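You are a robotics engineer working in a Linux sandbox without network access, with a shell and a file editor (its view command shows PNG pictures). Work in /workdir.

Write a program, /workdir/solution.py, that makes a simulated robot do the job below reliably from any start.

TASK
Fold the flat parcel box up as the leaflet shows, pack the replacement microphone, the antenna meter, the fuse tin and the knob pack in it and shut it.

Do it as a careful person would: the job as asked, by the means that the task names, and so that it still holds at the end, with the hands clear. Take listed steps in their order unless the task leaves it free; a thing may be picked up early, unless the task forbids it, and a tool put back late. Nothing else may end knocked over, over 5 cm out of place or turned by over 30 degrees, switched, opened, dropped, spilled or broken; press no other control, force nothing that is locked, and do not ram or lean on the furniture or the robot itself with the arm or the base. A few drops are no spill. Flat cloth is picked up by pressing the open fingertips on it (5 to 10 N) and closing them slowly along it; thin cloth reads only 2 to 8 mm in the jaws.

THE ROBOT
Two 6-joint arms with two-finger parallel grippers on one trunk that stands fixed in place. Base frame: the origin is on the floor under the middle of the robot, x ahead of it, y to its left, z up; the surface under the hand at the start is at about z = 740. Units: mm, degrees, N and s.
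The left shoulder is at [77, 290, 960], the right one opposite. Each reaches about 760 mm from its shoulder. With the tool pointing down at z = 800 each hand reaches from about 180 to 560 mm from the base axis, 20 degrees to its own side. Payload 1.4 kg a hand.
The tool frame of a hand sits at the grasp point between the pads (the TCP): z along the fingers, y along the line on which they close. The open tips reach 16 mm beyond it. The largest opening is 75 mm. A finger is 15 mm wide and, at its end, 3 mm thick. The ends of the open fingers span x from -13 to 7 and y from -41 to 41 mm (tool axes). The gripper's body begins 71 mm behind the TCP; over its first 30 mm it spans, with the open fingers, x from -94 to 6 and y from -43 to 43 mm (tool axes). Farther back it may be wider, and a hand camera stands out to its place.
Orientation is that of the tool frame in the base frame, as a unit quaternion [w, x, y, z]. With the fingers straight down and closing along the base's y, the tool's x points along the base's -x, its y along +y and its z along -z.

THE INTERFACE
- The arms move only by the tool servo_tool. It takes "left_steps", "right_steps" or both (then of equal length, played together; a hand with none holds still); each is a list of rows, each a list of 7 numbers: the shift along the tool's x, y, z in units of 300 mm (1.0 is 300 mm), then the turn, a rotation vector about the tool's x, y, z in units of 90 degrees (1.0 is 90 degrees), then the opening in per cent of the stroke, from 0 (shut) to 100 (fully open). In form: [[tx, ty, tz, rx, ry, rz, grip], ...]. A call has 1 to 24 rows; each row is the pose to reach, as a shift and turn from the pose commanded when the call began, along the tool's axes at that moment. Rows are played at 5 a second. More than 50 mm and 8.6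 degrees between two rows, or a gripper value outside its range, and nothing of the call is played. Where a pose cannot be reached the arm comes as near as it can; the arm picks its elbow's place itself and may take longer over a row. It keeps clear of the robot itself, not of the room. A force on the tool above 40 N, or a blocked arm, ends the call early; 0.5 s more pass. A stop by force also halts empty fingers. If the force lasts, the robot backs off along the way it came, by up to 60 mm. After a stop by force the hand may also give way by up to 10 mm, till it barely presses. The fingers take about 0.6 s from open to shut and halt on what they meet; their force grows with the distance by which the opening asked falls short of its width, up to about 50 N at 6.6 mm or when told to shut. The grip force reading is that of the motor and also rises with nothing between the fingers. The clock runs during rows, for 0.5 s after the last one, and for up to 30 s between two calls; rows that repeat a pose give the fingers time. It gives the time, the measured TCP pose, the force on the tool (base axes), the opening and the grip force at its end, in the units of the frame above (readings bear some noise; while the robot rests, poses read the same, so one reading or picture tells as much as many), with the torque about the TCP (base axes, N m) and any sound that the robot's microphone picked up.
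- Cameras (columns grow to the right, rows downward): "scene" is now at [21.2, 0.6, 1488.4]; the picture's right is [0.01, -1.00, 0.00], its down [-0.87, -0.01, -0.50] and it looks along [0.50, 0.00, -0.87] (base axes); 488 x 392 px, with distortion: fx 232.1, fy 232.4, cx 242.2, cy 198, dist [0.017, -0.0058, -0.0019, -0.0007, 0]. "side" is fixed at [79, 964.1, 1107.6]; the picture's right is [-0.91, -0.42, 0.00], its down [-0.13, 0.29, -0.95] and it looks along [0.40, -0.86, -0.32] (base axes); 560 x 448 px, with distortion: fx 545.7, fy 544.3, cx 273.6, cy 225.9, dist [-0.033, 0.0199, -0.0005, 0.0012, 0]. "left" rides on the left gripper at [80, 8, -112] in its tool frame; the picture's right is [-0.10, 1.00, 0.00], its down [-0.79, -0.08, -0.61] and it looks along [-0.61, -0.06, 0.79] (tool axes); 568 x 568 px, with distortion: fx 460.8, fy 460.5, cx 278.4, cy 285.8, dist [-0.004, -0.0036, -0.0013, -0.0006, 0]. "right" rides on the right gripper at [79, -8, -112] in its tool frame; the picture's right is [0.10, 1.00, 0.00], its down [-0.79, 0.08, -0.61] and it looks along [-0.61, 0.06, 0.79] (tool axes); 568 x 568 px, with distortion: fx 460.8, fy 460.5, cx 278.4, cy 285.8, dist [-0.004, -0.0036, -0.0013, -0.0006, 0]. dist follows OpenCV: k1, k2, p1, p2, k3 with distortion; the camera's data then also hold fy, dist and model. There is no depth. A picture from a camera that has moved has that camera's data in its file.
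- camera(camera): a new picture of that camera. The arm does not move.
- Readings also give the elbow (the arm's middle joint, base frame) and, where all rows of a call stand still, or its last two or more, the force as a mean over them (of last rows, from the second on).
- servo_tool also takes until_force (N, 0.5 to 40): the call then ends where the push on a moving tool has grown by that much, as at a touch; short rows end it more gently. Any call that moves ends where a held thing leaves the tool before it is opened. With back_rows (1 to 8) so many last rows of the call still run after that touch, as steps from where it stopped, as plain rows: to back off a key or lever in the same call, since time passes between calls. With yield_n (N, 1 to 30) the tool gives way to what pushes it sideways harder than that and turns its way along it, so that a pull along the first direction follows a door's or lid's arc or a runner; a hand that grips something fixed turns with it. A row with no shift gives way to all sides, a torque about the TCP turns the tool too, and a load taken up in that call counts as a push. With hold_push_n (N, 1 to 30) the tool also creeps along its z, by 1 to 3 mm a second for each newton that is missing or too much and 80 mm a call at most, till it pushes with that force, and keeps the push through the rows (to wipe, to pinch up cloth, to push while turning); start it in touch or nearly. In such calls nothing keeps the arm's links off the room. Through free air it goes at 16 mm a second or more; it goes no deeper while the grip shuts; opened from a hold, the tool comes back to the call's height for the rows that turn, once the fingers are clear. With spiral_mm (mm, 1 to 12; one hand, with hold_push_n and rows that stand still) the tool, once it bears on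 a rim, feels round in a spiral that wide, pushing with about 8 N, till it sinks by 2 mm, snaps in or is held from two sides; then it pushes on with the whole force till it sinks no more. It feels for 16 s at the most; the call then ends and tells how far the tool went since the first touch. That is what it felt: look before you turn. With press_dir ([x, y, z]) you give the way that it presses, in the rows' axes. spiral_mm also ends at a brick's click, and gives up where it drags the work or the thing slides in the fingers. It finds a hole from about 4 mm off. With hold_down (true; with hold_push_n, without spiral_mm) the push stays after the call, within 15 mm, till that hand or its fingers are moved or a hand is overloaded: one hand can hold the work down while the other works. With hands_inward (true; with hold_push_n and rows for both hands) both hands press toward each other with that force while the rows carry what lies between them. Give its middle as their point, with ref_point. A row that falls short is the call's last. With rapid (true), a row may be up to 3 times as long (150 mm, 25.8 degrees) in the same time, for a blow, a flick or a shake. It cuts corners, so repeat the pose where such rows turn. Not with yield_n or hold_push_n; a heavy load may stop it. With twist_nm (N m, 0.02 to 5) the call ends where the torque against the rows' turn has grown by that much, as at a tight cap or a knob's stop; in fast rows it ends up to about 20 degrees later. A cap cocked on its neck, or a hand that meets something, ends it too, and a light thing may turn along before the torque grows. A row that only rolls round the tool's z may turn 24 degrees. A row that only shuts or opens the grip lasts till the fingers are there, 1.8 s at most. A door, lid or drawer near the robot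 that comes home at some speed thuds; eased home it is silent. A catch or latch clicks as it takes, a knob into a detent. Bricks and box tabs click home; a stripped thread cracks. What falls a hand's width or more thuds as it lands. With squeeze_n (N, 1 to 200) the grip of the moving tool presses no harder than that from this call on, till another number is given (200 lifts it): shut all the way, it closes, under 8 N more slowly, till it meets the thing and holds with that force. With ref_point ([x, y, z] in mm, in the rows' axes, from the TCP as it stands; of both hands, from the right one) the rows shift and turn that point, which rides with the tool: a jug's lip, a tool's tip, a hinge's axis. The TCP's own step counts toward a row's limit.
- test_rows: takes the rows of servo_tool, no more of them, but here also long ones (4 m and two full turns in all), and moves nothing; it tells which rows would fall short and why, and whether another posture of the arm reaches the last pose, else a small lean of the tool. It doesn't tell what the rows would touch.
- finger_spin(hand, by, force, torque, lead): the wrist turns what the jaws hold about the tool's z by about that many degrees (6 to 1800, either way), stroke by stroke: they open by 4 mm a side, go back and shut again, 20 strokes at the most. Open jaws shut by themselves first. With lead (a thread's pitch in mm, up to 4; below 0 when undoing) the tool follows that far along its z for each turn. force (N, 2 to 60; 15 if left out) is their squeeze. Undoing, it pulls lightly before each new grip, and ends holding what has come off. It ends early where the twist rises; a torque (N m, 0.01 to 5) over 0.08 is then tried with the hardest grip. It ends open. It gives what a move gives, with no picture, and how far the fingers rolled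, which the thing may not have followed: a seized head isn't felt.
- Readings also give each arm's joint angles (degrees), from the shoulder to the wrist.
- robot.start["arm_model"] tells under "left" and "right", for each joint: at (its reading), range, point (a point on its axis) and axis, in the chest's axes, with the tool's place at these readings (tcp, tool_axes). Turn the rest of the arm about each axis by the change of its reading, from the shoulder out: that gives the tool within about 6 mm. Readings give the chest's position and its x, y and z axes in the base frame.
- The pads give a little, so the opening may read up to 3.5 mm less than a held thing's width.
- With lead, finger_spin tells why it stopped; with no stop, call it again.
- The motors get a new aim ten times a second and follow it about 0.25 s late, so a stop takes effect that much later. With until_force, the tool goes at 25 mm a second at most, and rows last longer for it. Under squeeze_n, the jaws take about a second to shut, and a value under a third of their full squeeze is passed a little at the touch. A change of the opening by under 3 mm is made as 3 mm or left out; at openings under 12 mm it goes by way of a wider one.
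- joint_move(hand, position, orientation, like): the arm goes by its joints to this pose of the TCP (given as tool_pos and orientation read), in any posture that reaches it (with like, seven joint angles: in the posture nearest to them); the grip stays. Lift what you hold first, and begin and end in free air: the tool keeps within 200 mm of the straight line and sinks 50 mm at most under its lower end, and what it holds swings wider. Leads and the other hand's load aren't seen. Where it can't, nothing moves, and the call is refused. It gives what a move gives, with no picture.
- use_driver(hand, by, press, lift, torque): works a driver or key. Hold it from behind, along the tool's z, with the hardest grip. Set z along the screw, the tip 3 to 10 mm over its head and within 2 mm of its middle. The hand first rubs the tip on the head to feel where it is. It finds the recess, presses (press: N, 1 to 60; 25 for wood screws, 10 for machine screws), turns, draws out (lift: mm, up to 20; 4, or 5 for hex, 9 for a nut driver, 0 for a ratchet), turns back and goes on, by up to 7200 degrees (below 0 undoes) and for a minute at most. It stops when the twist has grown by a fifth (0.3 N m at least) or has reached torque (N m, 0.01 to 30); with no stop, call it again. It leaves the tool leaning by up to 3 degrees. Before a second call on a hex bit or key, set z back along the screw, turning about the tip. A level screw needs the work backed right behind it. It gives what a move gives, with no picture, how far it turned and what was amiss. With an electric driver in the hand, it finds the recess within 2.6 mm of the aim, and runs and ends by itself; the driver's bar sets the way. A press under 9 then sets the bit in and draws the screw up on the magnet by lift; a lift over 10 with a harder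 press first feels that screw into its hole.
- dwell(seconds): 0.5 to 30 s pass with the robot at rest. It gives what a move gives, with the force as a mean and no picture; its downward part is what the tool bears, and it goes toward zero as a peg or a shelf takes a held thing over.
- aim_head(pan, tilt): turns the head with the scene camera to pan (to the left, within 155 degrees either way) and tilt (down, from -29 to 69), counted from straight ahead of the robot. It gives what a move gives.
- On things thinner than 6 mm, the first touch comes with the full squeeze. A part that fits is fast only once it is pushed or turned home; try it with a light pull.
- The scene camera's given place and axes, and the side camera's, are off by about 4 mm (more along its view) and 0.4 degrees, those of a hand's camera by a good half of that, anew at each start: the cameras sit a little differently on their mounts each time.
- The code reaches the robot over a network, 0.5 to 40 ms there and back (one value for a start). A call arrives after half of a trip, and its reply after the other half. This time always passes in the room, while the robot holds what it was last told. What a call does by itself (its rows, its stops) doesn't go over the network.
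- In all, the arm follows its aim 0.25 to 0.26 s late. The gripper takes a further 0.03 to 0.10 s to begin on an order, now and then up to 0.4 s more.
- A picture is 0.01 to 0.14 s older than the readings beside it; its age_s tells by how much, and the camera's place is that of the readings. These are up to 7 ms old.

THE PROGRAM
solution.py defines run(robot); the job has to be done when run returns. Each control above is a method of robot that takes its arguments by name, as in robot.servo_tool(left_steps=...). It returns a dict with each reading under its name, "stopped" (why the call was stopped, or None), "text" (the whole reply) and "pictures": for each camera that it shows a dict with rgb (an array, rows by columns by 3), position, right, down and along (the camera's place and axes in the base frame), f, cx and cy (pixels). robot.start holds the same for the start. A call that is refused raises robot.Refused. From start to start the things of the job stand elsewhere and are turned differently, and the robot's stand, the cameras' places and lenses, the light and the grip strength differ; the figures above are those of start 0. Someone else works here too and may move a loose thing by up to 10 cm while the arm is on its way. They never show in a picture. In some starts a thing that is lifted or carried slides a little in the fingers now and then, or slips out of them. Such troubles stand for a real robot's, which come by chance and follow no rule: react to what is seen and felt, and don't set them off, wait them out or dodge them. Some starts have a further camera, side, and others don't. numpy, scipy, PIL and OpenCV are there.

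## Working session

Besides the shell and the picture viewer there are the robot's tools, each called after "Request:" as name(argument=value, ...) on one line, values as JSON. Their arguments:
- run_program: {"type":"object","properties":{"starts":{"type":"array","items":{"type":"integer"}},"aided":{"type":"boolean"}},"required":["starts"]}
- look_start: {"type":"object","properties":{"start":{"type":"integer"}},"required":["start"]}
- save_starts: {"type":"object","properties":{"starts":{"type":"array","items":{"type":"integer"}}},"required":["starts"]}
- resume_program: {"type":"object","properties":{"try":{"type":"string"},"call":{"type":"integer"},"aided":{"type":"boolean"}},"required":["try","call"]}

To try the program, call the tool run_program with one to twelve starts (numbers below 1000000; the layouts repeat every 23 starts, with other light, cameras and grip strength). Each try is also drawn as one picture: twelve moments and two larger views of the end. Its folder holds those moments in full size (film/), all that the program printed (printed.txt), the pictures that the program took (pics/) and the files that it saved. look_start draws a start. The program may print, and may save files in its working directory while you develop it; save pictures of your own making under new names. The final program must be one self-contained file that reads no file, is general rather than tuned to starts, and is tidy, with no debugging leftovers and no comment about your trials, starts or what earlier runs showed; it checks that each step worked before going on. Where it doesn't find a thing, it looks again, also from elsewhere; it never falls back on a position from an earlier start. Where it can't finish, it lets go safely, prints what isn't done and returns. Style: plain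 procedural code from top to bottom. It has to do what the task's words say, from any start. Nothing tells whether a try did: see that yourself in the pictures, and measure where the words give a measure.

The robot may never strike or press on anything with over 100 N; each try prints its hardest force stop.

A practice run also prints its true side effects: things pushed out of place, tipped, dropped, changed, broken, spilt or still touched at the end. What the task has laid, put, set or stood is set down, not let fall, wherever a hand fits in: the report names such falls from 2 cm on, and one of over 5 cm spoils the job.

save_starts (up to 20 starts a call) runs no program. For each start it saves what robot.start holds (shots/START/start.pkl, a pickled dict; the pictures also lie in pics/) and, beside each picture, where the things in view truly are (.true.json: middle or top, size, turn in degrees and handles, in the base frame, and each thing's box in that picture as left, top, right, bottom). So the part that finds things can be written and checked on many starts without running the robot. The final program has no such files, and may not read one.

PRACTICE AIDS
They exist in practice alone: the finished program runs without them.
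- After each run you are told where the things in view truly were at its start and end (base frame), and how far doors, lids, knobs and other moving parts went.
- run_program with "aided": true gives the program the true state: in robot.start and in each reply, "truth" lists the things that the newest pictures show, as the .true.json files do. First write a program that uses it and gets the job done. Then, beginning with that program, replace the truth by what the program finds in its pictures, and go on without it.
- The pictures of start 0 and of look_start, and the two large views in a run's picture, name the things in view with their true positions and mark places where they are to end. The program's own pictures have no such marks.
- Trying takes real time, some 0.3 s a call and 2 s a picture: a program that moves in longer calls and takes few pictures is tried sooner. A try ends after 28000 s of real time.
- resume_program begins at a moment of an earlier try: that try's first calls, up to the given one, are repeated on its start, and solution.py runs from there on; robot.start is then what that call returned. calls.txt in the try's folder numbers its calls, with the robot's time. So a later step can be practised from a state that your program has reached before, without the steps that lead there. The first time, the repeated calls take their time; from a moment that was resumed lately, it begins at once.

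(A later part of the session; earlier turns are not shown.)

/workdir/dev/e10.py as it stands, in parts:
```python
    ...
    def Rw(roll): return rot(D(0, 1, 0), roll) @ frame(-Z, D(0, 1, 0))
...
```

```bash
mkdir -p /workdir/src /workdir/ck && cd /workdir && cat > src/a_kin.py <<'E'
"""Fold the flat parcel box, pack the four things in it and shut it."""
import cv2
import numpy as np
from scipy.ndimage import gaussian_filter, gaussian_filter1d, map_coordinates
from scipy.optimize import least_squares
from scipy.spatial.transform import Rotation

# ---------------------------------------------------------------- geometry

X, Y, Z = np.eye(3)
DOWN = np.diag([-1., 1., -1.])
SIDE = {'left': 1, 'right': -1}
LIMITS = np.array([[-148, 173], [-88, 118], [2, 175], [-88, 88], [2, 178], [-118, 118]], float)
STIFFNESS = np.array([80., 80, 80, 10, 10, 10])      # N m per radian
PLAY = np.array([.42, 1.5, 1., .9, .85, .85])        # degrees by which friction holds a joint back
TIP = np.array([-3., 0, 16])                         # middle of the finger ends, tool frame
TABLE = 740.


def unit(v):
    return np.asarray(v, float) / np.linalg.norm(v)


def turn(vector):
    """Rotation matrix of a rotation vector in degrees."""
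    return cv2.Rodrigues(np.radians(np.asarray(vector, float)))[0]


def rot(axis, degrees):
    return turn(unit(axis) * degrees)


def turn_of(R):
    return np.degrees(Rotation.from_matrix(R).as_rotvec())


def frame(z, x):
    """Tool axes with the fingers along z and the camera's side toward x."""
    z = unit(z)
    x = unit(x - z * np.dot(x, z))
    return np.array([x, np.cross(z, x), z]).T


def forward(hand, q):
    """TCP, tool axes, joint places and joint axes at the joint angles q."""
    s = SIDE[hand]
    R = rot(Z, -s * q[0])
    p1 = np.array([60., 300 * s, 960])
    p2 = p1 + R[:, 0] * 20
    axes = [-s * Z, R[:, 1], R[:, 1], R[:, 1]]
    R = R @ rot(Y, q[1])
    p3 = p2 + R[:, 2] * 264
    R = R @ rot(Y, q[2] - 90)
    p4 = p3 + R @ [245, 0, 60]
    R = R @ rot(Y, q[3] - 90)
    p5 = p4 - R[:, 2] * 74
    axes.append(s * R[:, 0])
    R = R @ rot(X, s * (q[4] - 90))
    axes.append(s * R[:, 2])
    R = R @ rot(Z, s * q[5])
    return p5 + R @ [-44, 0, -166.3], R @ DOWN, np.array([p1, p2, p3, p4, p5, p5]), np.array(axes)


def inverse(hand, p, R):
    """Joint angles for a tool pose, and the room left to the nearest limit (below 0: out of reach)."""
    s = SIDE[hand]
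    wrist = p - 44 * R[:, 0] - 166.3 * R[:, 2] - [60, 300 * s, 960]
    azimuth = np.degrees(np.arctan2(wrist[1], wrist[0]))
    M = rot(Z, -azimuth) @ R @ DOWN
    lean = np.degrees(np.arcsin(np.clip(-M[1, 2], -1, 1)))
    pitch = np.degrees(np.arctan2(M[0, 2], M[2, 2]))
    M = rot(X, -lean) @ rot(Y, -pitch) @ M
    r = np.hypot(wrist[0], wrist[1]) - 20 + 74 * np.sin(np.radians(pitch))
    z = wrist[2] + 74 * np.cos(np.radians(pitch))
    span, fore = np.hypot(r, z), np.hypot(245, 60)
    bend = np.arccos(np.clip((span ** 2 - 264 ** 2 - fore ** 2) / (2 * 264 * fore), -1, 1))
    q2 = np.degrees(np.arctan2(r, z) - np.arctan2(fore * np.sin(bend), 264 + fore * np.cos(bend)))
    q3 = np.degrees(bend + np.arctan2(60, 245))
    q = np.array([-s * azimuth, q2, q3, pitch + 180 - q2 - q3, 90 + s * lean,
                  s * np.degrees(np.arctan2(M[1, 0], M[0, 0]))])
    return q, min((q - LIMITS[:, 0]).min(), (LIMITS[:, 1] - q).min(), 258 + fore - span)

E
cat > src/b_move.py <<'E'

# ---------------------------------------------------------------- moving

S = {}       # the robot, its newest readings and what is known of the room
ARM = {}     # for each hand: its calibration and what it was last told


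class GiveUp(Exception):
    pass


def call(name, **arguments):
    reply = getattr(S['robot'], name)(**arguments)
    S['read'] = {**S['read'], **reply}
    return reply


def joints(hand):
    return np.delete(np.array(S['read'][hand + '_joint angles'], float), 2)


def opening(hand):
    return S['read'][hand + '_opening']


def true_pose(hand, q):
    p, R = forward(hand, q + ARM[hand]['offset'])[:2]
    return p + ARM[hand]['shift'], R


def solve(hand, p, R):
    """Joint readings at which the tool truly has this pose, and the room to the limits."""
    q, room = inverse(hand, p - ARM[hand]['shift'], R)
    q = q - ARM[hand]['offset']
    return q, min(room + 4, (q - LIMITS[:, 0]).min(), (LIMITS[:, 1] - q).min())


def where(hand, point=TIP):
    p, R = true_pose(hand, joints(hand))
    return p + R @ point


def yielding(hand, q, force, point):
    """By how many degrees the soft joints must be overdriven to push with this force at a tool point."""
    p, R, places, axes = forward(hand, q)
    return np.degrees((np.cross(p + R @ point - places, force) * axes).sum(1) / 1000 / STIFFNESS)


def take_over(hand):
    """Start planning from where the arm stands."""
    q = joints(hand)
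    ARM[hand].update(q=q, told=q, way=np.zeros(6), trim=np.zeros(6), push=np.zeros(6))


def begin(robot):
    S.update(robot=robot, read=dict(robot.start))
    for hand in SIDE:
        ARM[hand] = dict(offset=np.zeros(6), shift=np.zeros(3), mount=np.zeros(6), grip=100.)
        take_over(hand)


def aim(hand, q, push, grip):
    """One row: the joint aims that bring the arm to q against its friction."""
    arm = ARM[hand]
    arm['way'] = np.clip(arm['way'] + (q - arm['q']) / .15, -1, 1)
    arm.update(q=q, push=push)
    told = q + PLAY * arm['way'] + arm['trim'] + push
    return np.clip(told, LIMITS[:, 0] + .7, LIMITS[:, 1] - .7), grip


def plan(hand, stops, point=TIP, step=35., angle=7., gap=None, force=(0, 0, 0), rest=0):
    """Rows that carry a tool point in straight lines through stops, each a place and tool axes."""
    arm = ARM[hand]
    p0, R0 = true_pose(hand, arm['q'])
    p0, push0, poses = p0 + R0 @ point, arm['push'], []
    for p, R in stops:
        p, R = p0 if p is None else p, R0 if R is None else R
        spin = turn_of(R0.T @ R)
        n = int(np.ceil(max(np.linalg.norm(p - p0) / step, np.linalg.norm(spin) / angle, .5)))
        poses += [(p0 + (p - p0) * i / n, R0 @ turn(spin * i / n)) for i in range(1, n + 1)]
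        p0, R0 = p, R
    path = [solve(hand, p - R @ point, R) for p, R in poses]
    if min(room for q, room in path) < -3:
        raise GiveUp('a pose is out of the %s arm\'s reach' % hand)
    grip = arm['grip'] if gap is None else gap / .75
    rows = []
    for i, (q, room) in enumerate(path):
        share = min(1., (i + 1) / min(len(path), 3))
        push = push0 * (1 - share) + yielding(hand, q, np.array(force, float), point) * share
        rows.append(aim(hand, q, push, grip))
    return rows + rows[-1:] * rest


def play(plans, **options):
    """Play the rows of one hand or of both. Tells whether all of them ran."""
    queue = {hand: [] for hand in plans}
    last = {hand: ARM[hand]['told'] for hand in plans}
    for i in range(max(map(len, plans.values()))):
        rows = {hand: plans[hand][min(i, len(plans[hand]) - 1)] for hand in plans}
        pairs = [(forward(hand, last[hand]), forward(hand, rows[hand][0])) for hand in plans]
        n = int(max(max(np.linalg.norm(b[0] - a[0]) / 44, np.linalg.norm(turn_of(a[1].T @ b[1])) / 7.8)
                    for a, b in pairs)) + 1
        for hand, (q, grip) in rows.items():
            queue[hand] += [(last[hand] + (q - last[hand]) * j / n, grip) for j in range(1, n + 1)]
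            last[hand] = q
    for first in range(0, max(map(len, queue.values())), 20):
        steps = {}
        for hand in plans:
            p0, R0 = forward(hand, ARM[hand]['told'])[:2]
            steps[hand + '_steps'] = []
            for q, grip in queue[hand][first:first + 20]:
                p, R = forward(hand, q)[:2]
                row = [*R0.T @ (p - p0) / 300, *turn_of(R0.T @ R) / 90, np.clip(grip, 0, 100)]
                steps[hand + '_steps'].append([float(value) for value in row])
                ARM[hand].update(told=q, grip=grip)
        reply = call('servo_tool', **steps, **options)
        if reply['stopped'] or any('reach' in key for key in reply):
            for hand in plans:
                take_over(hand)
            return False
    return True


def move(hand, *stops, squeeze=None, **how):
    return play({hand: plan(hand, stops, **how)}, **({'squeeze_n': squeeze} if squeeze else {}))


def swing(hand, p, R, gap=None, point=TIP):
    """Go through free air by the joints."""
    arm = ARM[hand]
    start, (goal, room) = arm['q'], solve(hand, p - R @ point, R)
    if room < -3:
        raise GiveUp('a pose is out of the %s arm\'s reach' % hand)
    n = int(np.abs(goal - start).max() / 7) + 1
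    grip = arm['grip'] if gap is None else gap / .75
    arm['trim'] = np.zeros(6)
    return play({hand: [aim(hand, start + (goal - start) * i / n, np.zeros(6), grip) for i in range(1, n + 1)]})


def settle(hand, point=TIP, within=1.):
    """In free air, trim the joints' aims till the arm stands where it should."""
    arm = ARM[hand]
    for _ in range(3):
        p, R = true_pose(hand, arm['q'])
        miss = arm['q'] - joints(hand)
        if np.linalg.norm(p + R @ point - where(hand, point)) < within and np.abs(miss).max() < .45:
            break
        off = np.abs(miss) > [.07, .07, .07, .15, .15, .25]
        back = off & (miss * arm['way'] < 0)
        arm['trim'] = arm['trim'] + np.where(off & ~back, miss, 0)
        arm['way'] = np.where(off, np.sign(miss), arm['way'])
        play({hand: [aim(hand, arm['q'], arm['push'], arm['grip'])] * 2})

E
cat > src/dbg.py <<'E'

# ---- dev helpers
import pickle, os, time, sys
np.set_printoptions(precision=1, suppress=True, linewidth=200)
LOG = []; CALLS = []; TRUTH = {}
START = int(os.getcwd().split('start')[-1].split('_')[0]) if 'start' in os.getcwd() else -1
_call = call
def call(name, **a):
    r = _call(name, **a); S['n'] = S.get('n', 0) + 1
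    for t in r.get('truth', []): TRUTH[t['name'].replace('flat parcel box', '').strip() or 'box'] = dict(t, at=S['n'])
    if name == 'servo_tool':
        CALLS.append({h: (ARM[h]['told'], ARM[h]['q'], ARM[h]['way'], joints(h), r[h + '_wrist_force'], r[h + '_moment'], ARM[h]['push']) for h in SIDE})
    extra = [(k, v) for k, v in r.items() if not any(w in k for w in ('tool_pos', 'orientation', 'force', 'moment', 'opening', 'joint', 'elbow', 'chest', 'head', 'truth', 'pictures', 'text', 'stopped')) and k != 't']
    if extra or r['stopped']: print('  NOTE', S['n'], r['stopped'], extra)
    if name == 'camera':
        c = a['camera']
        if c in r['pictures']: LOG.append(dict(n=S['n'], cam=c, pic=r['pictures'][c], q={h: joints(h) for h in SIDE}, op={h: opening(h) for h in SIDE}, arm=pickle.loads(pickle.dumps(ARM)), truth=dict(TRUTH), tag=S.get('tag'), box=pickle.loads(pickle.dumps(S.get('box')))))
    return r
def dump():
    pickle.dump(LOG, open('log.pkl', 'wb')); pickle.dump(CALLS, open('calls.pkl', 'wb'))
def mark(name):
    pickle.dump(({k: v for k, v in S.items() if k != 'robot'}, ARM, TRUTH), open('ck_%s.pkl' % name, 'wb')); print('MARK', name, 'call', S['n'], 't', S['read']['t'])
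def restore(robot, path):
    s, a, t = pickle.load(open(path, 'rb')); S.update(s); ARM.update(a); TRUTH.update(t); S['robot'] = robot
def ang():
    s = ' '.join(''.join(w[0] for w in k.split()).upper() + '=%d' % t['now'] + ('' if t['at'] == S['n'] else '?') for k, t in sorted(TRUTH.items()) if abs(t.get('now', 0)) > .5)
    if 'box' in TRUTH:
        t = TRUTH['box']; s += ' box %s %d %d' % (np.round(t['centre']).astype(int).tolist(), t['yaw'], t['tilt'])
    return s
def st(h, tag='', point=TIP):
    c, B = place(0, 0, 0), heading()
    p, R = true_pose(h, joints(h)); w, Rw = true_pose(h, ARM[h]['q']); r = S['read']
    print(f"[{S['n']}] {tag} {h[0]}", B.T @ (p + R @ point - c), 'e', B.T @ (p + R @ point - w - Rw @ point), 'r', B.T @ turn_of(R @ Rw.T), 'F', np.round(B.T @ r[h + '_wrist_force']).astype(int), 'op', r[h + '_opening'], r[h + '_gripper_force'], ang())
def peek(tag=None):
    S['tag'] = tag
    try: call('camera', camera='side')
    except Exception: call('camera', camera='scene')
    S['tag'] = None
E
cat > src/c_see.py <<'E'

# ---------------------------------------------------------------- the box

def mirrored(half):
    return half + [(-u, v) for u, v in half[::-1]]


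# Box frame: u away from the robot, v toward the lid, z up from the table.
# Each panel: its parent, a point of its crease, the crease's axis and its outline on the flat blank.
PANELS = {
    'base': (None, None, None, mirrored([(96.5, -79), (96.5, 79)])),
    'front': ('base', (0, -79), (-1, 0), mirrored([(97, -140.2), (97, -79)])),
    'top': ('front', (0, -140.2), (-1, 0), mirrored([(93.7, -146.7), (93.7, -140.2)])),
    'inner': ('top', (0, -146.7), (-1, 0), mirrored(
        [(37, -204.7), (38, -207.7), (68, -207.7), (69, -204.7), (91, -204.7), (93.5, -146.7)])),
    'back': ('base', (0, 79), (1, 0), mirrored([(97, 79), (97, 140.2)])),
    'lid': ('back', (0, 140.2), (1, 0), mirrored([(91.5, 140.2), (91.5, 288.3)])),
    'flap': ('lid', (0, 288.3), (1, 0), mirrored([(88, 288.3), (77, 341)])),
}
for end, e in (('near', -1), ('far', 1)):
    PANELS[end + ' side'] = ('base', (96.5 * e, 0), (0, -e),
                             [(u * e, v) for u, v in [(96.5, -75.8), (157.6, -75.8), (157.6, 75.8), (96.5, 75.8)]])
    for wall, w in (('front', -1), ('back', 1)):
        PANELS['%s %s ear' % (end, wall)] = (end + ' side', (0, 75.8 * w), (w, 0), [
            (u * e, v * w) for u, v in [(99, 75.8), (155.5, 75.8), (155.5, 115), (145.5, 135.3), (99, 135.3)]])
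    PANELS[end + ' wing'] = ('lid', (91.5 * e, 0), (0, -e), [(u * e, v) for u, v in [
        (91.5, 146.5), (102, 148), (114, 156), (128, 174), (145, 204), (145, 260), (91.5, 281)]])
BLANK = np.array(mirrored([
    (0, -204.7), (37, -204.7), (38, -207.7), (68, -207.7), (69, -204.7), (91, -204.7), (93.7, -140.2),
    (97, -140.2), (97, -135.3), (145.5, -135.3), (155.5, -115), (155.5, -75.8), (157.6, -75.8), (157.6, 75.8),
    (155.5, 75.8), (155.5, 115), (145.5, 135.3), (97, 135.3), (97, 140.2), (91.5, 140.2), (91.5, 146.5),
    (102, 148), (114, 156), (128, 174), (145, 204), (145, 260), (91.5, 281), (91.5, 288.3), (88, 288.3),
    (77, 341), (0, 341)]))
CREASES = [[(-96, -79), (96, -79)], [(-96, 79), (96, 79)], [(-96, 140.2), (96, 140.2)], [(-90, 288.3), (90, 288.3)]]
for e in (-1, 1):
    CREASES += [[(96.5 * e, -76), (96.5 * e, 76)], [(91.5 * e, 150), (91.5 * e, 280)],
                [(36 * e, -71.4), (70 * e, -71.4)]]
    for w in (-1, 1):
        CREASES += [[(100 * e, 75.8 * w), (154 * e, 75.8 * w)], [(98 * e, 78 * w), (98 * e, 134 * w)]]
CARD = 2.8


def heading(pose=None):
    return rot(Z, (S['box'] if pose is None else pose)[2])


def way(u, v, z):
    return heading() @ [u, v, z]


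def to_room(points, pose=None):
    pose = S['box'] if pose is None else pose
    return np.asarray(points, float) @ heading(pose).T + [pose[0], pose[1], TABLE]


def place(u, v, z):
    return to_room([u, v, z])


def along_line(corners, step):
    """Points along a line of corners on the flat blank, with the normal to the right of each."""
    points, normals = [], []
    corners = np.asarray(corners, float)
    for a, b in zip(corners[:-1], corners[1:]):
        length = np.linalg.norm(b - a)
        for s in np.arange(3, length - 2.9, step) if length >= 8 else []:
            points.append([*a + (b - a) * s / length, CARD])
            normals.append([(b - a)[1] / length, -(b - a)[0] / length, 0])
    return np.array(points), np.array(normals)


# ---------------------------------------------------------------- cameras

def lens_mount(hand):
    s = SIDE[hand]
    right = unit([-.098 * s, .995, 0])
    along = unit([-.609, -.06 * s, .791])
    return np.array([80, 8 * s, -112.3]), np.array([right, np.cross(along, right), along]).T


def hand_camera(hand, q, arm=None):
    """True place and axes of a hand's camera at the joint readings q."""
    arm = arm or ARM[hand]
    p, R = forward(hand, q + arm['offset'])[:2]
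    spot, axes = lens_mount(hand)
    return p + arm['shift'] + R @ (spot + arm['mount'][:3]), R @ turn(arm['mount'][3:]) @ axes


def nudged(camera, by):
    """A camera shifted and turned about a point near the fingertips."""
    p, C = camera
    R = turn(by[3:])
    return p + 140 * (C[:, 2] - R @ C[:, 2]) + by[:3], R @ C


def project(picture, points, camera=None):
    p, C = camera or picture['camera']
    local = (points - p) @ C
    depth = np.maximum(local[..., 2], 1.)
    x, y = np.clip(local[..., 0] / depth, -2, 2), np.clip(local[..., 1] / depth, -2, 2)
    k1, k2, p1, p2, k3 = picture['dist']
    r2 = x * x + y * y
    bulge = 1 + r2 * (k1 + r2 * (k2 + r2 * k3))
    return np.stack([picture['f'] * (x * bulge + 2 * p1 * x * y + p2 * (r2 + 2 * x * x)) + picture['cx'],
                     picture['fy'] * (y * bulge + p1 * (r2 + 2 * y * y) + 2 * p2 * x * y) + picture['cy']], -1)


def prepare(picture, name, q=None):
    rgb = gaussian_filter(picture['rgb'].astype(np.float32), (.8, .8, 0))
    light = rgb.mean(-1)
    picture = dict(picture, name=name, q=q, smooth=rgb, light=np.log(light + 5),
                   brown=(rgb[..., 0] - rgb[..., 2]) / (light + 15))
    if name in SIDE:
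        dark = cv2.morphologyEx((rgb.max(-1) < 52).astype(np.uint8), cv2.MORPH_OPEN, np.ones((7, 7)))
        picture.update(camera=hand_camera(name, q), hidden=cv2.dilate(dark, np.ones((9, 9))))
    else:
        axes = np.array([picture['right'], picture['down'], picture['along']]).T
        picture.update(camera=(np.array(picture['position']), axes), hidden=np.zeros(light.shape, np.uint8))
    return picture


def photo(name):
    picture = call('camera', camera=name)['pictures'][name]
    return prepare(picture, name, joints(name) if name in SIDE else None)


def sample(image, pixels):
    return map_coordinates(image, [pixels[..., 1], pixels[..., 0]], order=1, mode='nearest')


def in_view(picture, pixels, border=6):
    return ((pixels > border) & (pixels < np.array(picture['light'].shape[::-1]) - 1 - border)).all(-1)


def card_mask(picture):
    """+1 where the picture shows card, -1 where it shows something else, 0 where the fingers hide it."""
    return np.where(picture['hidden'] > 0, 0, np.where(picture['brown'] > .33, 1, -1)).astype(np.float32)


def overhead(picture, image, xs, ys, height=0.):
    """An image redrawn as seen from above, one pixel for each of the places xs by ys."""
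    grid = np.stack(np.meshgrid(xs, ys, [TABLE + height], indexing='ij'), -1)[:, :, 0]
    pixels = project(picture, grid).astype(np.float32)
    return cv2.remap(image, pixels[..., 0], pixels[..., 1], cv2.INTER_LINEAR)


def match_blank(picture, yaws):
    """The pose at which the blank's outline best covers the card in a picture, and the share covered."""
    xs, ys = np.arange(-300, 1200, 4.), np.arange(-900, 1300, 4.)
    seen = overhead(picture, card_mask(picture), xs, ys, CARD)
    best = (-np.inf, None)
    for yaw in yaws:
        shape = np.zeros((191, 191), np.uint8)
        corners = (BLANK @ rot(Z, yaw)[:2, :2].T)[:, ::-1] / 4 + 95
        cv2.fillPoly(shape, [np.round(corners).astype(np.int32)], 1)
        pattern = 2. * shape - cv2.dilate(shape, np.ones((11, 11)))
        score = cv2.matchTemplate(seen, pattern.astype(np.float32), cv2.TM_CCORR) / shape.sum()
        i, j = np.unravel_index(score.argmax(), score.shape)
        best = max(best, (score[i, j], (xs[i + 95], ys[j + 95], yaw)), key=lambda pair: pair[0])
    return np.array(best[1], float), best[0]


def find_marks(picture, camera, points, normals, reach, line):
    """Search across the blank's rim (or, with line, its creases) for where the picture shows it."""
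    at = project(picture, points, camera)
    tangent = project(picture, points + np.cross(Z, normals), camera) - at
    tangent /= np.linalg.norm(tangent, axis=1, keepdims=True) + 1e-9
    across = tangent[:, ::-1] * [1, -1]
    across *= np.sign(((project(picture, points + normals, camera) - at) * across).sum(1, keepdims=True))
    s = np.arange(-reach - 6, reach + 6.1, .5)
    strip = (at[:, None, None] + across[:, None, None] * s[:, None, None]
             + tangent[:, None, None] * np.arange(-3, 3.1, 1.5)[:, None])
    if line:
        strength = gaussian_filter1d(sample(picture['light'], strip).mean(-1), 5, order=2) / .0003
    else:
        card = picture['brown'] * np.exp(picture['light'] / 2)
        strength = -gaussian_filter1d(sample(card, strip).mean(-1), 2, order=1) / .12
    strength[sample(picture['hidden'], strip).any(-1)] = 0
    strength[:, :12] = strength[:, -12:] = 0
    k = (strength * np.exp(-.5 * (s / reach) ** 2)).argmax(1)
    good = in_view(picture, at) & (strength[np.arange(len(k)), k] > 1) & (k > 12) & (k < len(s) - 13)
    return good, at + across * s[k, None], across * (.6 if line else 1)


def blank_marks(picture, camera, pose, reach):
    """Points of the flat blank, the pixels where they are seen and the direction in which that is known."""
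    groups = [along_line(BLANK, 4)]
    if reach <= 12 and picture['name'] in SIDE:
        groups.append([np.vstack(part) for part in zip(*(along_line(line, 6) for line in CREASES))])
    found = []
    for line, (points, normals) in enumerate(groups):
        good, pixels, across = find_marks(picture, camera, to_room(points, pose), normals @ heading(pose).T, reach, line)
        found.append((points[good], pixels[good], across[good]))
    return [np.vstack(part) for part in zip(*found)]


def misfit(picture, camera, pose, marks):
    points, pixels, across = marks
    return ((project(picture, to_room(points, pose), camera) - pixels) * across).sum(1)


def fit_view(picture, pose):
    """Marks of the flat blank in a hand's picture whose camera may be some degrees off, or None."""
    weights = cv2.resize(card_mask(picture), None, fx=.25, fy=.25, interpolation=cv2.INTER_AREA)
    rim = to_room(along_line(BLANK, 4)[0], pose)
    trials = []
    for spin in range(-9, 10, 3):
        camera = nudged(picture['camera'], np.r_[0, 0, 0, picture['camera'][1][:, 2] * spin])
        shape = np.zeros(np.array(weights.shape) + 48, np.uint8)
        cv2.fillPoly(shape, [np.round(project(picture, rim, camera) / 4 + 24).astype(np.int32)], 1)
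        score = cv2.matchTemplate(shape.astype(np.float32), weights, cv2.TM_CCORR)
        trials.append((score.max(), spin, np.array(np.unravel_index(score.argmax(), score.shape)) - 24))
    _, spin, shift = max(trials, key=lambda trial: trial[0])
    p, C = picture['camera']
    tilt = C @ [-np.degrees(4 * shift[0] / picture['f']), np.degrees(4 * shift[1] / picture['f']), spin]
    by = np.r_[140 * (turn(tilt) @ C[:, 2] - C[:, 2]), tilt]
    for reach in (24, 16, 12, 8, 5, 4):
        marks = blank_marks(picture, nudged(picture['camera'], by), pose, reach)
        by = least_squares(lambda x: np.r_[misfit(picture, nudged(picture['camera'], x), pose, marks),
                                           x[:3] / 10, x[3:] / 4],
                           by, loss='cauchy', f_scale=max(.7, reach / 6)).x
    errors = np.abs(misfit(picture, nudged(picture['camera'], by), pose, marks))
    return marks if len(errors) > 90 and np.median(errors) < .5 else None


def calibrate(hands, views):
    """Fit the joints' offsets, the arms' places, the cameras' mounts and the blank's pose to the views."""
    spread = np.r_[[1.] * 3, [3.] * 3, 12, 1.5, 1.5, [1.5] * 3, [.3] * 3]

    def unpack(x):
        return {hand: dict(offset=y[:6], shift=y[6:9], mount=y[9:])
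                for hand, y in zip(hands, x[3:].reshape(-1, 15))}

    def errors(x):
        arms = unpack(x)
        parts = [misfit(picture, hand_camera(picture['name'], picture['q'], arms[picture['name']]), x[:3], marks)
                 for picture, marks in views if picture['name'] in hands]
        known = np.r_[(x[:3] - S['first seen']) / [6, 6, 1], (x[3:].reshape(-1, 15) / spread).ravel()]
        return np.r_[np.concatenate(parts) / 8, known]

    x = np.r_[S['box'], np.concatenate([ARM[hand][key] for hand in hands for key in ('offset', 'shift', 'mount')])]
    x = least_squares(errors, x, loss='soft_l1').x
    S['box'] = x[:3]
    for hand, values in unpack(x).items():
        ARM[hand].update(values)
    return np.median(np.abs(errors(x))) * 8

E
cat > t2.py <<'E'
exec(open('src/a_kin.py').read()+open('src/b_move.py').read()+open('src/c_see.py').read())
import pickle,json,time
np.set_printoptions(precision=2,suppress=True,linewidth=200)
for s in range(23):
    st=pickle.load(open(f'shots/{s}/start.pkl','rb')); t=json.load(open(f'shots/{s}/pics/000_scene.true.json'))['things'][0]
    p=prepare(st['pictures']['scene'],'scene'); t0=time.time()
    pose,sc=match_blank(p,range(-60,61,3)); print(s,pose-[*t['centre'][:2],t['yaw']],round(sc,2),round(time.time()-t0,1),end=' | ')
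print()
L=pickle.load(open('runs/006_start7/log.pkl','rb'))
for h in SIDE: ARM[h]=dict(offset=np.zeros(6),shift=np.zeros(3),mount=np.zeros(6))
S['box']=S['first seen']=np.array([440,136,7.]);V=[]
for l in L[:-1]:
    h=l['cam'];q=np.delete(l['r'][h+'_joint angles'],2);p=prepare(l['pic'],h,q);m=fit_view(p,S['box']+[5,-5,1]); print(None if m is None else len(m[0]),end=' ')
    if m is not None: V.append((p,m))
for sub in (V,V[0::3],V[1::3],V[2::3]):
    t0=time.time();print(calibrate(list(SIDE),sub),S['box'],time.time()-t0)
    for h in SIDE: print(ARM[h]['offset'],ARM[h]['shift'],ARM[h]['mount'])
E
python t2.py
```

```text
0 [-6.  1.  0.] 1.05 0.2 | 1 [ 1.  0. -1.] 0.77 0.1 | 2 [-364.  657.  -67.] 0.04 0.1 | 3 [9. 7. 0.] 0.93 0.1 | 4 [9. 4. 1.] 1.03 0.1 | 5 [ 2. -3.  3.] 0.29 0.1 | 6 [11. -2. -2.] 0.9 0.1 | 7 [4. 8. 2.] 0.8 0.1 | 8 [ 6.  0. -1.] 0.93 0.1 | 9 [-7. -4.  2.] 0.74 0.1 | 10 [-1. -2. -2.] 0.83 0.1 | 11 [-8. -2. -2.] 1.08 0.1 | 12 [ 3. -4.  2.] 0.98 0.1 | 13 [7. 8. 1.] 0.92 0.1 | 14 [  0. -11.  -1.] 0.9 0.1 | 15 [-3.  6.  1.] 1.08 0.1 | 16 [-3.  4.  1.] 0.86 0.1 | 17 [1. 6. 0.] 1.02 0.1 | 18 [-4. -5. -1.] 0.49 0.1 | 19 [-1.  6. -1.] 0.67 0.1 | 20 [14. -5. -1.] 0.46 0.1 | 21 [ 5. -1.  0.] 0.83 0.1 | 22 [-3.  7.  1.] 0.96 0.1 | 
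254 364 295 322 228 293 147 197 216 191 271 176 190 200 119 347 174 297 156 389 139 144 189 109 305 348 365 392 249 367 383 390 279 None 273 246 169 310 321 254 389 206 254 211 0.8764231295840015 [440.06 132.61   6.85] 3.288909673690796
[-0.06  0.51  0.27 -3.74 -0.58  4.01] [-10.49   0.3    1.62] [ 1.41  0.08 -4.83 -0.04 -0.5  -0.03]
[ 0.11 -0.05  1.08  1.59  1.73 -0.03] [ 9.95 -0.11  0.97] [ 1.66  0.05 -1.32  0.21 -0.3  -0.01]
0.7221672589164431 [440.24 133.69   6.82] 0.5326986312866211
[-0.15  0.04  0.28 -3.43 -0.66  3.84] [-10.26   0.9    1.08] [ 1.64  0.65 -2.1  -0.07 -0.56 -0.07]
[ 0.01 -0.08  0.76  1.86  1.49 -0.23] [ 8.29 -0.71  1.51] [ 0.28 -0.07  1.19  0.31 -0.14  0.  ]
0.8048646869412023 [439.91 132.84   6.97] 0.5020956993103027
[ 0.06 -0.65  1.56 -4.36 -0.2   4.22] [-8.64 -0.12 -0.42] [ 1.86 -0.08 -4.8   0.15 -0.54 -0.01]
[ 0.05 -0.55  1.1   1.83  1.71 -0.28] [ 9.37  0.3  -2.13] [ 2.28  0.02 -0.21  0.25 -0.45 -0.01]
0.7287636708410133 [439.78 132.22   7.03] 0.9399838447570801
[ 0.19  0.66 -0.06 -3.41 -0.65  4.63] [-9.77  1.16  0.87] [ 0.96 -0.9  -6.18 -0.21 -0.27  0.05]
[ 0.29 -0.17  1.28  1.57  1.72  0.24] [11.96 -0.81  0.28] [ 1.88  0.46 -2.58  0.25 -0.21 -0.04]
```

```bash
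cd /workdir && cat > t3.py <<'E'
exec(open('src/a_kin.py').read()+open('src/b_move.py').read()+open('src/c_see.py').read())
import pickle,json,time
from PIL import Image
rows=[]
for h in SIDE:
  ims=[]
  for s in range(12):
    st=pickle.load(open(f'shots/{s}/start.pkl','rb')); p=st['pictures'][h]
    col=[]
    for y in (-37.5,37.5):
        a=project(p,np.array([-3,y,16.]),lens_mount(h)); x0,y0=np.round(a).astype(int)-[18,16]
        c=cv2.resize(p['rgb'][y0:y0+45,x0:x0+36],None,fx=4,fy=4,interpolation=cv2.INTER_CUBIC)
        for xx,cc in ((-13,(255,0,0)),(-3,(0,255,0)),(7,(0,0,255))):
            a=project(p,np.array([xx,y,16.]),lens_mount(h));cv2.circle(c,tuple(((a-[x0,y0]+.5)*4).astype(int)),2,cc,-1)
        col.append(c)
    ims.append(np.vstack(col))
  rows.append(np.hstack(ims))
Image.fromarray(np.vstack(rows)).save('v/a.png')
E
python t3.py; python cal3.py
```

```text
left cam in tool [  79.25    7.73 -111.96] [-0.1  -0.79 -0.61  1.   -0.08 -0.06  0.   -0.61  0.79] grav [ 0.    8.57  4.73 -0.02 -0.   -0.  ] [0.   1.72 0.33 0.28 0.13 0.  ]
off 247 rms [2.43 3.36 3.25 0.36 0.34 0.31] 
   off [ 0.1  -2.86  4.89 -5.6  -0.15  4.4 ] cam [ 0.9  -0.37 -4.48 -0.14 -0.39 -0.01] grav [0. 0. 0. 0. 0. 0.] back [-0.  0. -0.  0. -0. -0.] base [0. 0. 0.] [ 0. -0.  0.  0. -0. -0.]
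grav 112 rms [1.1  1.1  1.25 0.33 0.24 0.3 ] 
   off [-0.42 -1.43 -0.18 -3.65 -0.05  3.9 ] cam [ 0.9  -0.51 -1.27 -0.01 -0.31  0.  ] grav [ 0.    0.08  0.19  0.71  0.69 -0.  ] back [ 0. -0. -0. -0. -0.  0.] base [-13.59  -0.27  -0.14] [-0. -0.  0.  0. -0.  0.]
back 103 rms [1.08 0.85 1.38 0.35 0.28 0.17] 
   off [-0.34 -0.39  0.5  -3.77 -0.11  3.98] cam [ 0.69 -0.01 -2.83 -0.06 -0.34 -0.02] grav [-0. -0. -0. -0. -0.  0.] back [-0.19 -0.01 -0.1  -0.09 -0.06 -0.15] base [-14.74   0.27  -0.58] [-0.  0.  0. -0. -0.  0.]
both 89 rms [0.84 0.81 1.22 0.34 0.24 0.17] 
   off [-0.4  -1.1  -0.73 -3.56 -0.08  3.93] cam [ 0.68 -0.37 -1.3  -0.03 -0.32 -0.01] grav [-0.    0.06  0.25  0.79  0.28 -0.  ] back [-0.19 -0.03 -0.15 -0.09 -0.06 -0.15] base [-14.72  -0.1   -0.36] [ 0. -0.  0. -0.  0. -0.]
all 88 rms [0.86 0.83 1.23 0.33 0.23 0.17] 
   off [-0.4  -1.04 -0.38 -3.58 -0.07  3.93] cam [ 0.7  -0.37 -1.24 -0.03 -0.32 -0.01] grav [-0.    0.06  0.19  0.37 -0.52  0.  ] back [-0.18 -0.04 -0.16 -0.1  -0.02 -0.15] base [-14.64  -0.09  -0.33] [ 0.   -0.11 -0.04  0.22  0.3   0.  ]
right cam in tool [  79.97   -8.66 -112.33] [ 0.1  -0.79 -0.61  1.    0.08  0.06 -0.   -0.61  0.79] grav [ 0.    9.5   5.05  0.51 -0.02  0.  ] [0.   1.48 0.32 0.2  0.1  0.  ]
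off 158 rms [1.32 1.68 1.39 0.24 0.29 0.26] 
   off [-0.31  0.87 -1.25  2.69  1.79 -0.79] cam [ 1.56  0.17  2.24  0.11 -0.22 -0.  ] grav [ 0. -0. -0.  0.  0.  0.] back [ 0. -0. -0.  0.  0.  0.] base [ 0. -0. -0.] [ 0. -0. -0. -0.  0. -0.]
grav 98 rms [0.63 0.83 1.29 0.18 0.13 0.28] 
   off [ 0.57 -0.18  0.08  1.58  2.1   0.01] cam [ 1.8   0.01  0.89  0.03 -0.33 -0.  ] grav [ 0.    0.01  0.11  0.69  0.01 -0.  ] back [ 0. -0. -0. -0.  0. -0.] base [9.52 0.72 0.29] [ 0.  0. -0.  0. -0.  0.]
back 70 rms [0.63 0.78 1.14 0.11 0.14 0.18] 
   off [0.63 0.21 0.35 1.92 2.06 0.13] cam [ 1.52 -0.3  -0.19  0.06 -0.4   0.01] grav [ 0. -0. -0. -0.  0. -0.] back [-0.17 -0.02  0.06 -0.03 -0.1  -0.17] base [ 9.6  -0.28  0.1 ] [ 0. -0. -0. -0. -0.  0.]
both 68 rms [0.63 0.68 1.13 0.11 0.13 0.18] 
   off [ 0.62 -0.08 -0.04  1.78  2.06  0.13] cam [ 1.55 -0.15 -0.27  0.03 -0.39  0.01] grav [-0.    0.03  0.07  0.3  -0.72  0.  ] back [-0.16 -0.06  0.04 -0.02 -0.16 -0.17] base [ 9.53 -0.36 -0.04] [ 0. -0.  0.  0.  0.  0.]
all 67 rms [0.59 0.66 1.12 0.11 0.14 0.18] 
   off [ 0.62 -0.09  0.06  1.6   2.06  0.13] cam [ 1.58 -0.11 -0.33  0.02 -0.39  0.  ] grav [ 0.    0.03  0.05  0.16 -0.35  0.  ] back [-0.15 -0.07  0.03 -0.02 -0.16 -0.17] base [ 9.58 -0.36 -0.01] [ 0.   -0.01  0.01  0.25 -0.11  0.  ]
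```

View /workdir/v/a.png

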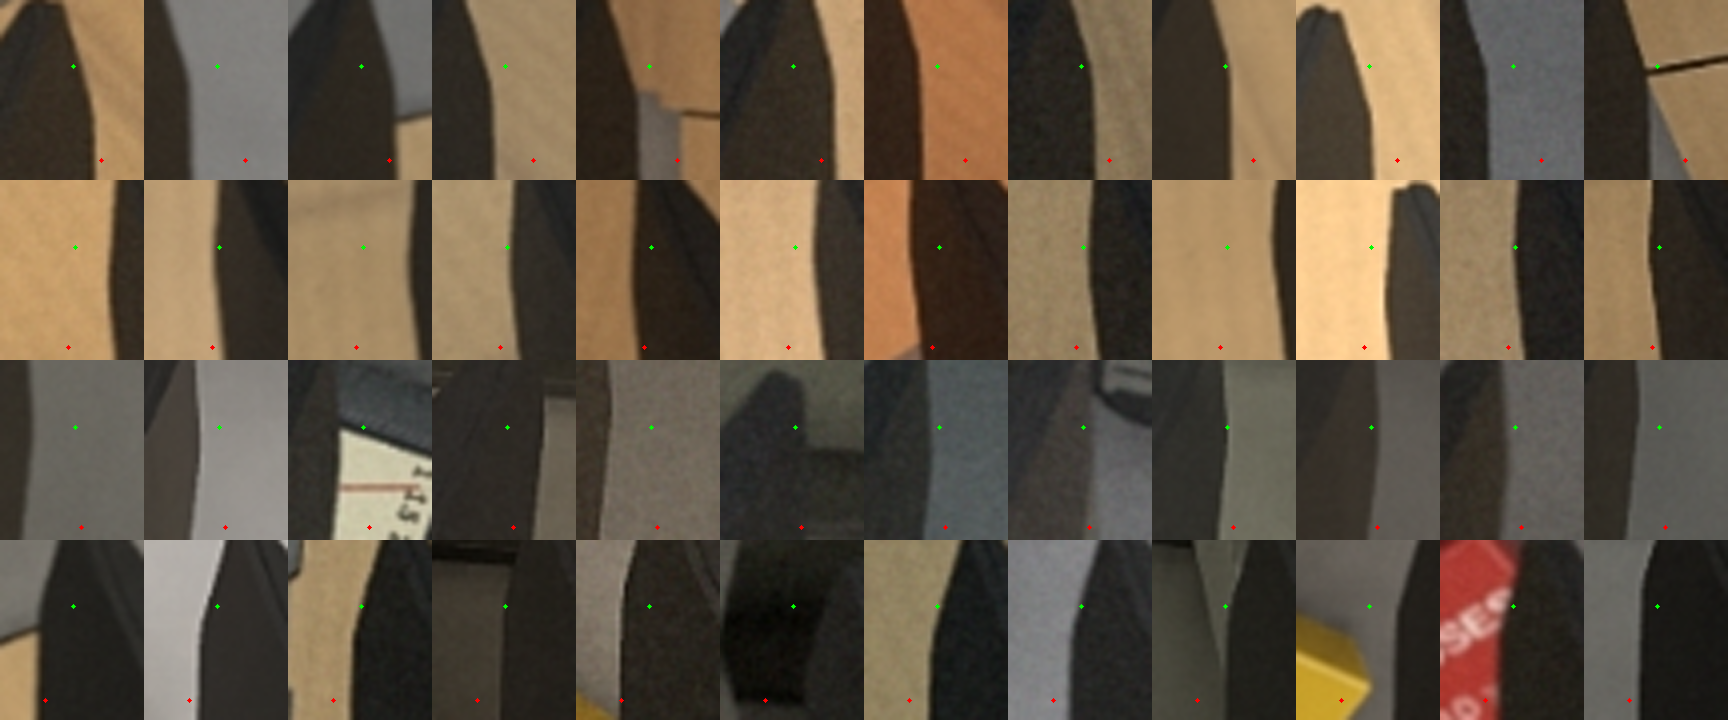

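```bash
cd /workdir && cat > dev/x1.py <<'E'
def look_pose(h, campos, target, up):
    spot, C = lens_mount(h)
    a = unit(np.array(target, float) - campos); d = -np.array(up, float); d = unit(d - a * (d @ a))
    R = np.array([np.cross(d, a), d, a]).T @ C.T
    return np.array(campos) - R @ spot, R
def run(robot):
    begin(robot)
    ARM['left'].update(offset=np.array([-0.34, -0.39, 0.5, -3.77, -0.11, 3.98]), shift=np.array([-14.74, .27, -.58]), mount=np.array([.7,0,-2.8,-.06,-.34,0]))
    ARM['right'].update(offset=np.array([0.63, 0.21, 0.35, 1.92, 2.06, 0.13]), shift=np.array([9.6, -.28, .1]), mount=np.array([1.5,-.3,-.2,.06,-.4,0]))
    S['box'] = np.array([440, 136, 7.])
    T = np.array([380., 130, 830])
    p, R = look_pose('right', np.array([380., -190, 870]), T + [0, 0, 40], [0, 0, 1.])
    print(solve('right', p, R))
    for up in ([0, 0, 1.], [1., 0, 0], [-1., 0, 0], [0, 0, -1.]):
        p, R = look_pose('right', np.array([380., -190, 890]), T + [0, 0, 40], up); print(up, p, solve('right', p, R))
        if solve('right', p, R)[1] > 3 and p[2] > 795: break
    swing('right', p, R, point=np.zeros(3)); settle('right')
    for yaw, gap in ((0, 75), (0, 0), (90, 0), (90, 75), (90, 30), (-90, 0)):
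        swing('left', T, rot(Z, yaw) @ DOWN, gap); move('left', (None, None), rest=4); st('left'); settle('left'); st('left')
        photo('right'); photo('left')
    dump()
E
cat > mk.sh <<'E'
#!/bin/bash
cd /workdir; cat src/a_kin.py src/b_move.py src/c_see.py $(ls src/[d-z]_*.py 2>/dev/null) src/dbg.py "$@" > solution.py; python -m py_compile solution.py
E
chmod +x mk.sh; ./mk.sh dev/x1.py
```

```text
(no output)
```

Request:
run_program(starts=[7], aided=true)

```text
start 7: the program ran to its end; ended at 45 s after 44 calls; force stops 0; side effects: none; picture: runs/014_start7/film.png
truly, at the start (base frame, mm): flat parcel box middle [440.0, 136.0, 741.0], turned 7.0 degrees; replacement microphone middle [419.0, -250.0, 752.0], turned -96.0 degrees; flat parcel box inside top [440.0, 138.0, 743.0], turned 7.0 degrees; antenna meter middle [541.0, -155.0, 751.0], turned 112.0 degrees; fuse tin middle [448.0, -146.0, 749.0], turned 87.0 degrees; knob pack middle [325.0, -83.0, 750.0], turned -172.0 degrees; flat parcel box left side middle [314.0, 121.0, 741.0], turned to 0.0 degrees (shut 90.0, open 0.0); flat parcel box left front ear middle [326.0, 17.0, 741.0], turned to -0.0 degrees (shut 90.0, open 0.0); flat parcel box left back ear middle [302.0, 226.0, 741.0], turned to 0.0 degrees (shut 90.0, open 0.0); flat parcel box inner wall middle [461.0, -40.0, 741.0], turned to -0.0 degrees (shut 90.0, open 0.0); flat parcel box front wall middle [453.0, 27.0, 741.0], turned to -0.0 degrees (shut 90.0, open 0.0); flat parcel box back wall middle [427.0, 245.0, 741.0], turned to -0.0 degrees (shut 90.0, open 0.0); flat parcel box wall top middle [457.0, -7.0, 741.0], turned to -0.0 degrees (shut 90.0, open 0.0); flat parcel box left lid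 wing middle [300.0, 339.0, 741.0], turned to 0.0 degrees (shut 90.0, open 0.0); flat parcel box right side middle [566.0, 151.0, 741.0], turned to -0.0 degrees (shut 90.0, open 0.0); flat parcel box lid middle [415.0, 349.0, 741.0], turned to 0.0 degrees (shut 90.0, open 0.0)
truly, at the end (base frame, mm): flat parcel box middle [440.0, 136.0, 741.0], turned 7.0 degrees; replacement microphone middle [419.0, -250.0, 752.0], turned -96.0 degrees; flat parcel box inside top [440.0, 138.0, 743.0], turned 7.0 degrees; antenna meter middle [541.0, -155.0, 751.0], turned 112.0 degrees; fuse tin middle [448.0, -146.0, 749.0], turned 87.0 degrees; knob pack middle [325.0, -83.0, 750.0], turned -172.0 degrees; flat parcel box left side middle [314.0, 121.0, 741.0], turned to 0.0 degrees (shut 90.0, open 0.0); flat parcel box left back ear middle [302.0, 226.0, 741.0], turned to 0.0 degrees (shut 90.0, open 0.0); flat parcel box inner wall middle [461.0, -40.0, 741.0], turned to -0.0 degrees (shut 90.0, open 0.0); flat parcel box back wall middle [427.0, 245.0, 741.0], turned to -0.0 degrees (shut 90.0, open 0.0); flat parcel box wall top middle [457.0, -7.0, 741.0], turned to -0.0 degrees (shut 90.0, open 0.0); flat parcel box left front ear middle [326.0, 17.0, 741.0], turned to -0.0 degrees (shut 90.0, open 0.0); flat parcel box front wall middle [453.0, 27.0, 741.0], turned to -0.0 degrees (shut 90.0, open 0.0); flat parcel box right side middle [566.0, 151.0, 741.0], turned to -0.0 degrees (shut 90.0, open 0.0); flat parcel box right back ear middle [554.0, 255.0, 741.0], turned to 0.0 degrees (shut 90.0, open 0.0); flat parcel box lid middle [415.0, 349.0, 741.0], turned to 0.0 degrees (shut 90.0, open 0.0)
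truly, parts that move: flat parcel box left side turns from 90 (shut) to 0 (open) degrees: 0 at the start, 0 to 0 on the way, 0 at the end; flat parcel box left front ear turns from 90 (shut) to 0 (open) degrees: -0 at the start, -0 to -0 on the way, -0 at the end; flat parcel box left back ear turns from 90 (shut) to 0 (open) degrees: 0 at the start, 0 to 0 on the way, 0 at the end; flat parcel box inner wall turns from 90 (shut) to 0 (open) degrees: -0 at the start, -0 to -0 on the way, -0 at the end; flat parcel box front wall turns from 90 (shut) to 0 (open) degrees: -0 at the start, -0 to -0 on the way, -0 at the end; flat parcel box back wall turns from 90 (shut) to 0 (open) degrees: -0 at the start, -0 to -0 on the way, -0 at the end; flat parcel box wall top turns from 90 (shut) to 0 (open) degrees: -0 at the start, -0 to -0 on the way, -0 at the end; flat parcel box left lid wing turns from 90 (shut) to 0 (open) degrees: 0 at the start, 0 to 0 on the way, 0 at the end
(array([  24.5,   97.4,   91.1, -162.2,   42.2, -122. ]), np.float64(-74.17325195904615))
[0, 0, 1.0] [380.1 -51.9 886.5] (array([  23.2,   93. ,   97.2, -161.9,   38.7, -122.7]), np.float64(-73.86793939514726))
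[1.0, 0, 0] [385.1 -52.3 881.3] (array([  38.1,   46.3,  159.7, -115.5,   74.5,  -87.4]), np.float64(-27.521956358267403))
[-1.0, 0, 0] [374.9 -52.2 881.5] (array([ 17.3,  97. ,  13.4, 148.8,  17.9, -74.5]), np.float64(-60.79393739342771))
[0, 0, -1.0] [379.9 -52.6 876.3] (array([ 25.1,  17.1, 116.3,  17.8,  45.4, -48.4]), np.float64(43.35541746042789))
[6]  l [-63.3   3.6  85.8] e [-3.   2.2 -4.2] r [ 0.3  0.8 -0.3] F [-1 -1  1] op 74.9 0.1  box [440, 136, 741] 7 0
[9]  l [-62.1   0.5  90.4] e [-1.8 -0.9  0.4] r [-0.1  0.2 -0.4] F [ 5 -3  0] op 74.9 0.1  box [440, 136, 741] 7 0
  NOTE 10 None [('taken', '')]
  NOTE 11 None [('taken', '')]
[13]  l [-62.    0.5  90.6] e [-1.8 -0.9  0.6] r [-0.2  0.1 -0.5] F [ 3 -2  0] op 0.0 36.8  box [440, 136, 741] 7 0
[16]  l [-61.7   2.   88.3] e [-1.4  0.7 -1.7] r [0.1 0.6 0.5] F [ 0  1 -2] op 0.0 36.6  box [440, 136, 741] 7 0
  NOTE 17 None [('taken', '')]
  NOTE 18 None [('taken', '')]
[20]  l [-61.6   2.9  88.1] e [-1.3  1.5 -1.9] r [-0.3  0.2  0.4] F [ 2 -1  0] op 0.0 36.8  box [440, 136, 741] 7 0
[23]  l [-60.6   0.8  91.3] e [-0.3 -0.6  1.3] r [-0.1  0.1 -0.1] F [ 1  0 -2] op 0.0 37.2  box [440, 136, 741] 7 0
  NOTE 24 None [('taken', '')]
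  NOTE 25 None [('taken', '')]
[27]  l [-60.5  -0.1  91.7] e [-0.2 -1.4  1.7] r [-0.1 -0.  -0.3] F [ 0  0 -1] op 74.9 0.1  box [440, 136, 741] 7 0
[29]  l [-59.9   1.1  90.2] e [ 0.3 -0.3  0.2] r [ 0.3 -0.1 -0.4] F [ 0  0 -1] op 74.9 0.1  box [440, 136, 741] 7 0
  NOTE 30 None [('taken', '')]
  NOTE 31 None [('taken', '')]
[33]  l [-59.8   1.3  90.5] e [ 0.5 -0.1  0.5] r [ 0.4 -0.1 -0.7] F [ 1 -1 -2] op 30.4 0.1  box [440, 136, 741] 7 0
[34]  l [-60.3   1.8  90.3] e [-0.   0.4  0.3] r [-0.1  0.2  0.2] F [ 4 -2  0] op 30.4 0.1  box [440, 136, 741] 7 0
  NOTE 35 None [('taken', '')]
  NOTE 36 None [('taken', '')]
[39]  l [-61.7   1.2  87.8] e [-1.4 -0.1 -2.2] r [ 0.   0.5 -0.1] F [-2  2  0] op 0.0 35.6  box [440, 136, 741] 7 0
[42]  l [-61.5   2.   89.4] e [-1.2  0.6 -0.6] r [ 0.   0.2 -0.2] F [ 3 -2  0] op 0.0 35.9  box [440, 136, 741] 7 0
  NOTE 43 None [('taken', '')]
  NOTE 44 None [('taken', '')]
```

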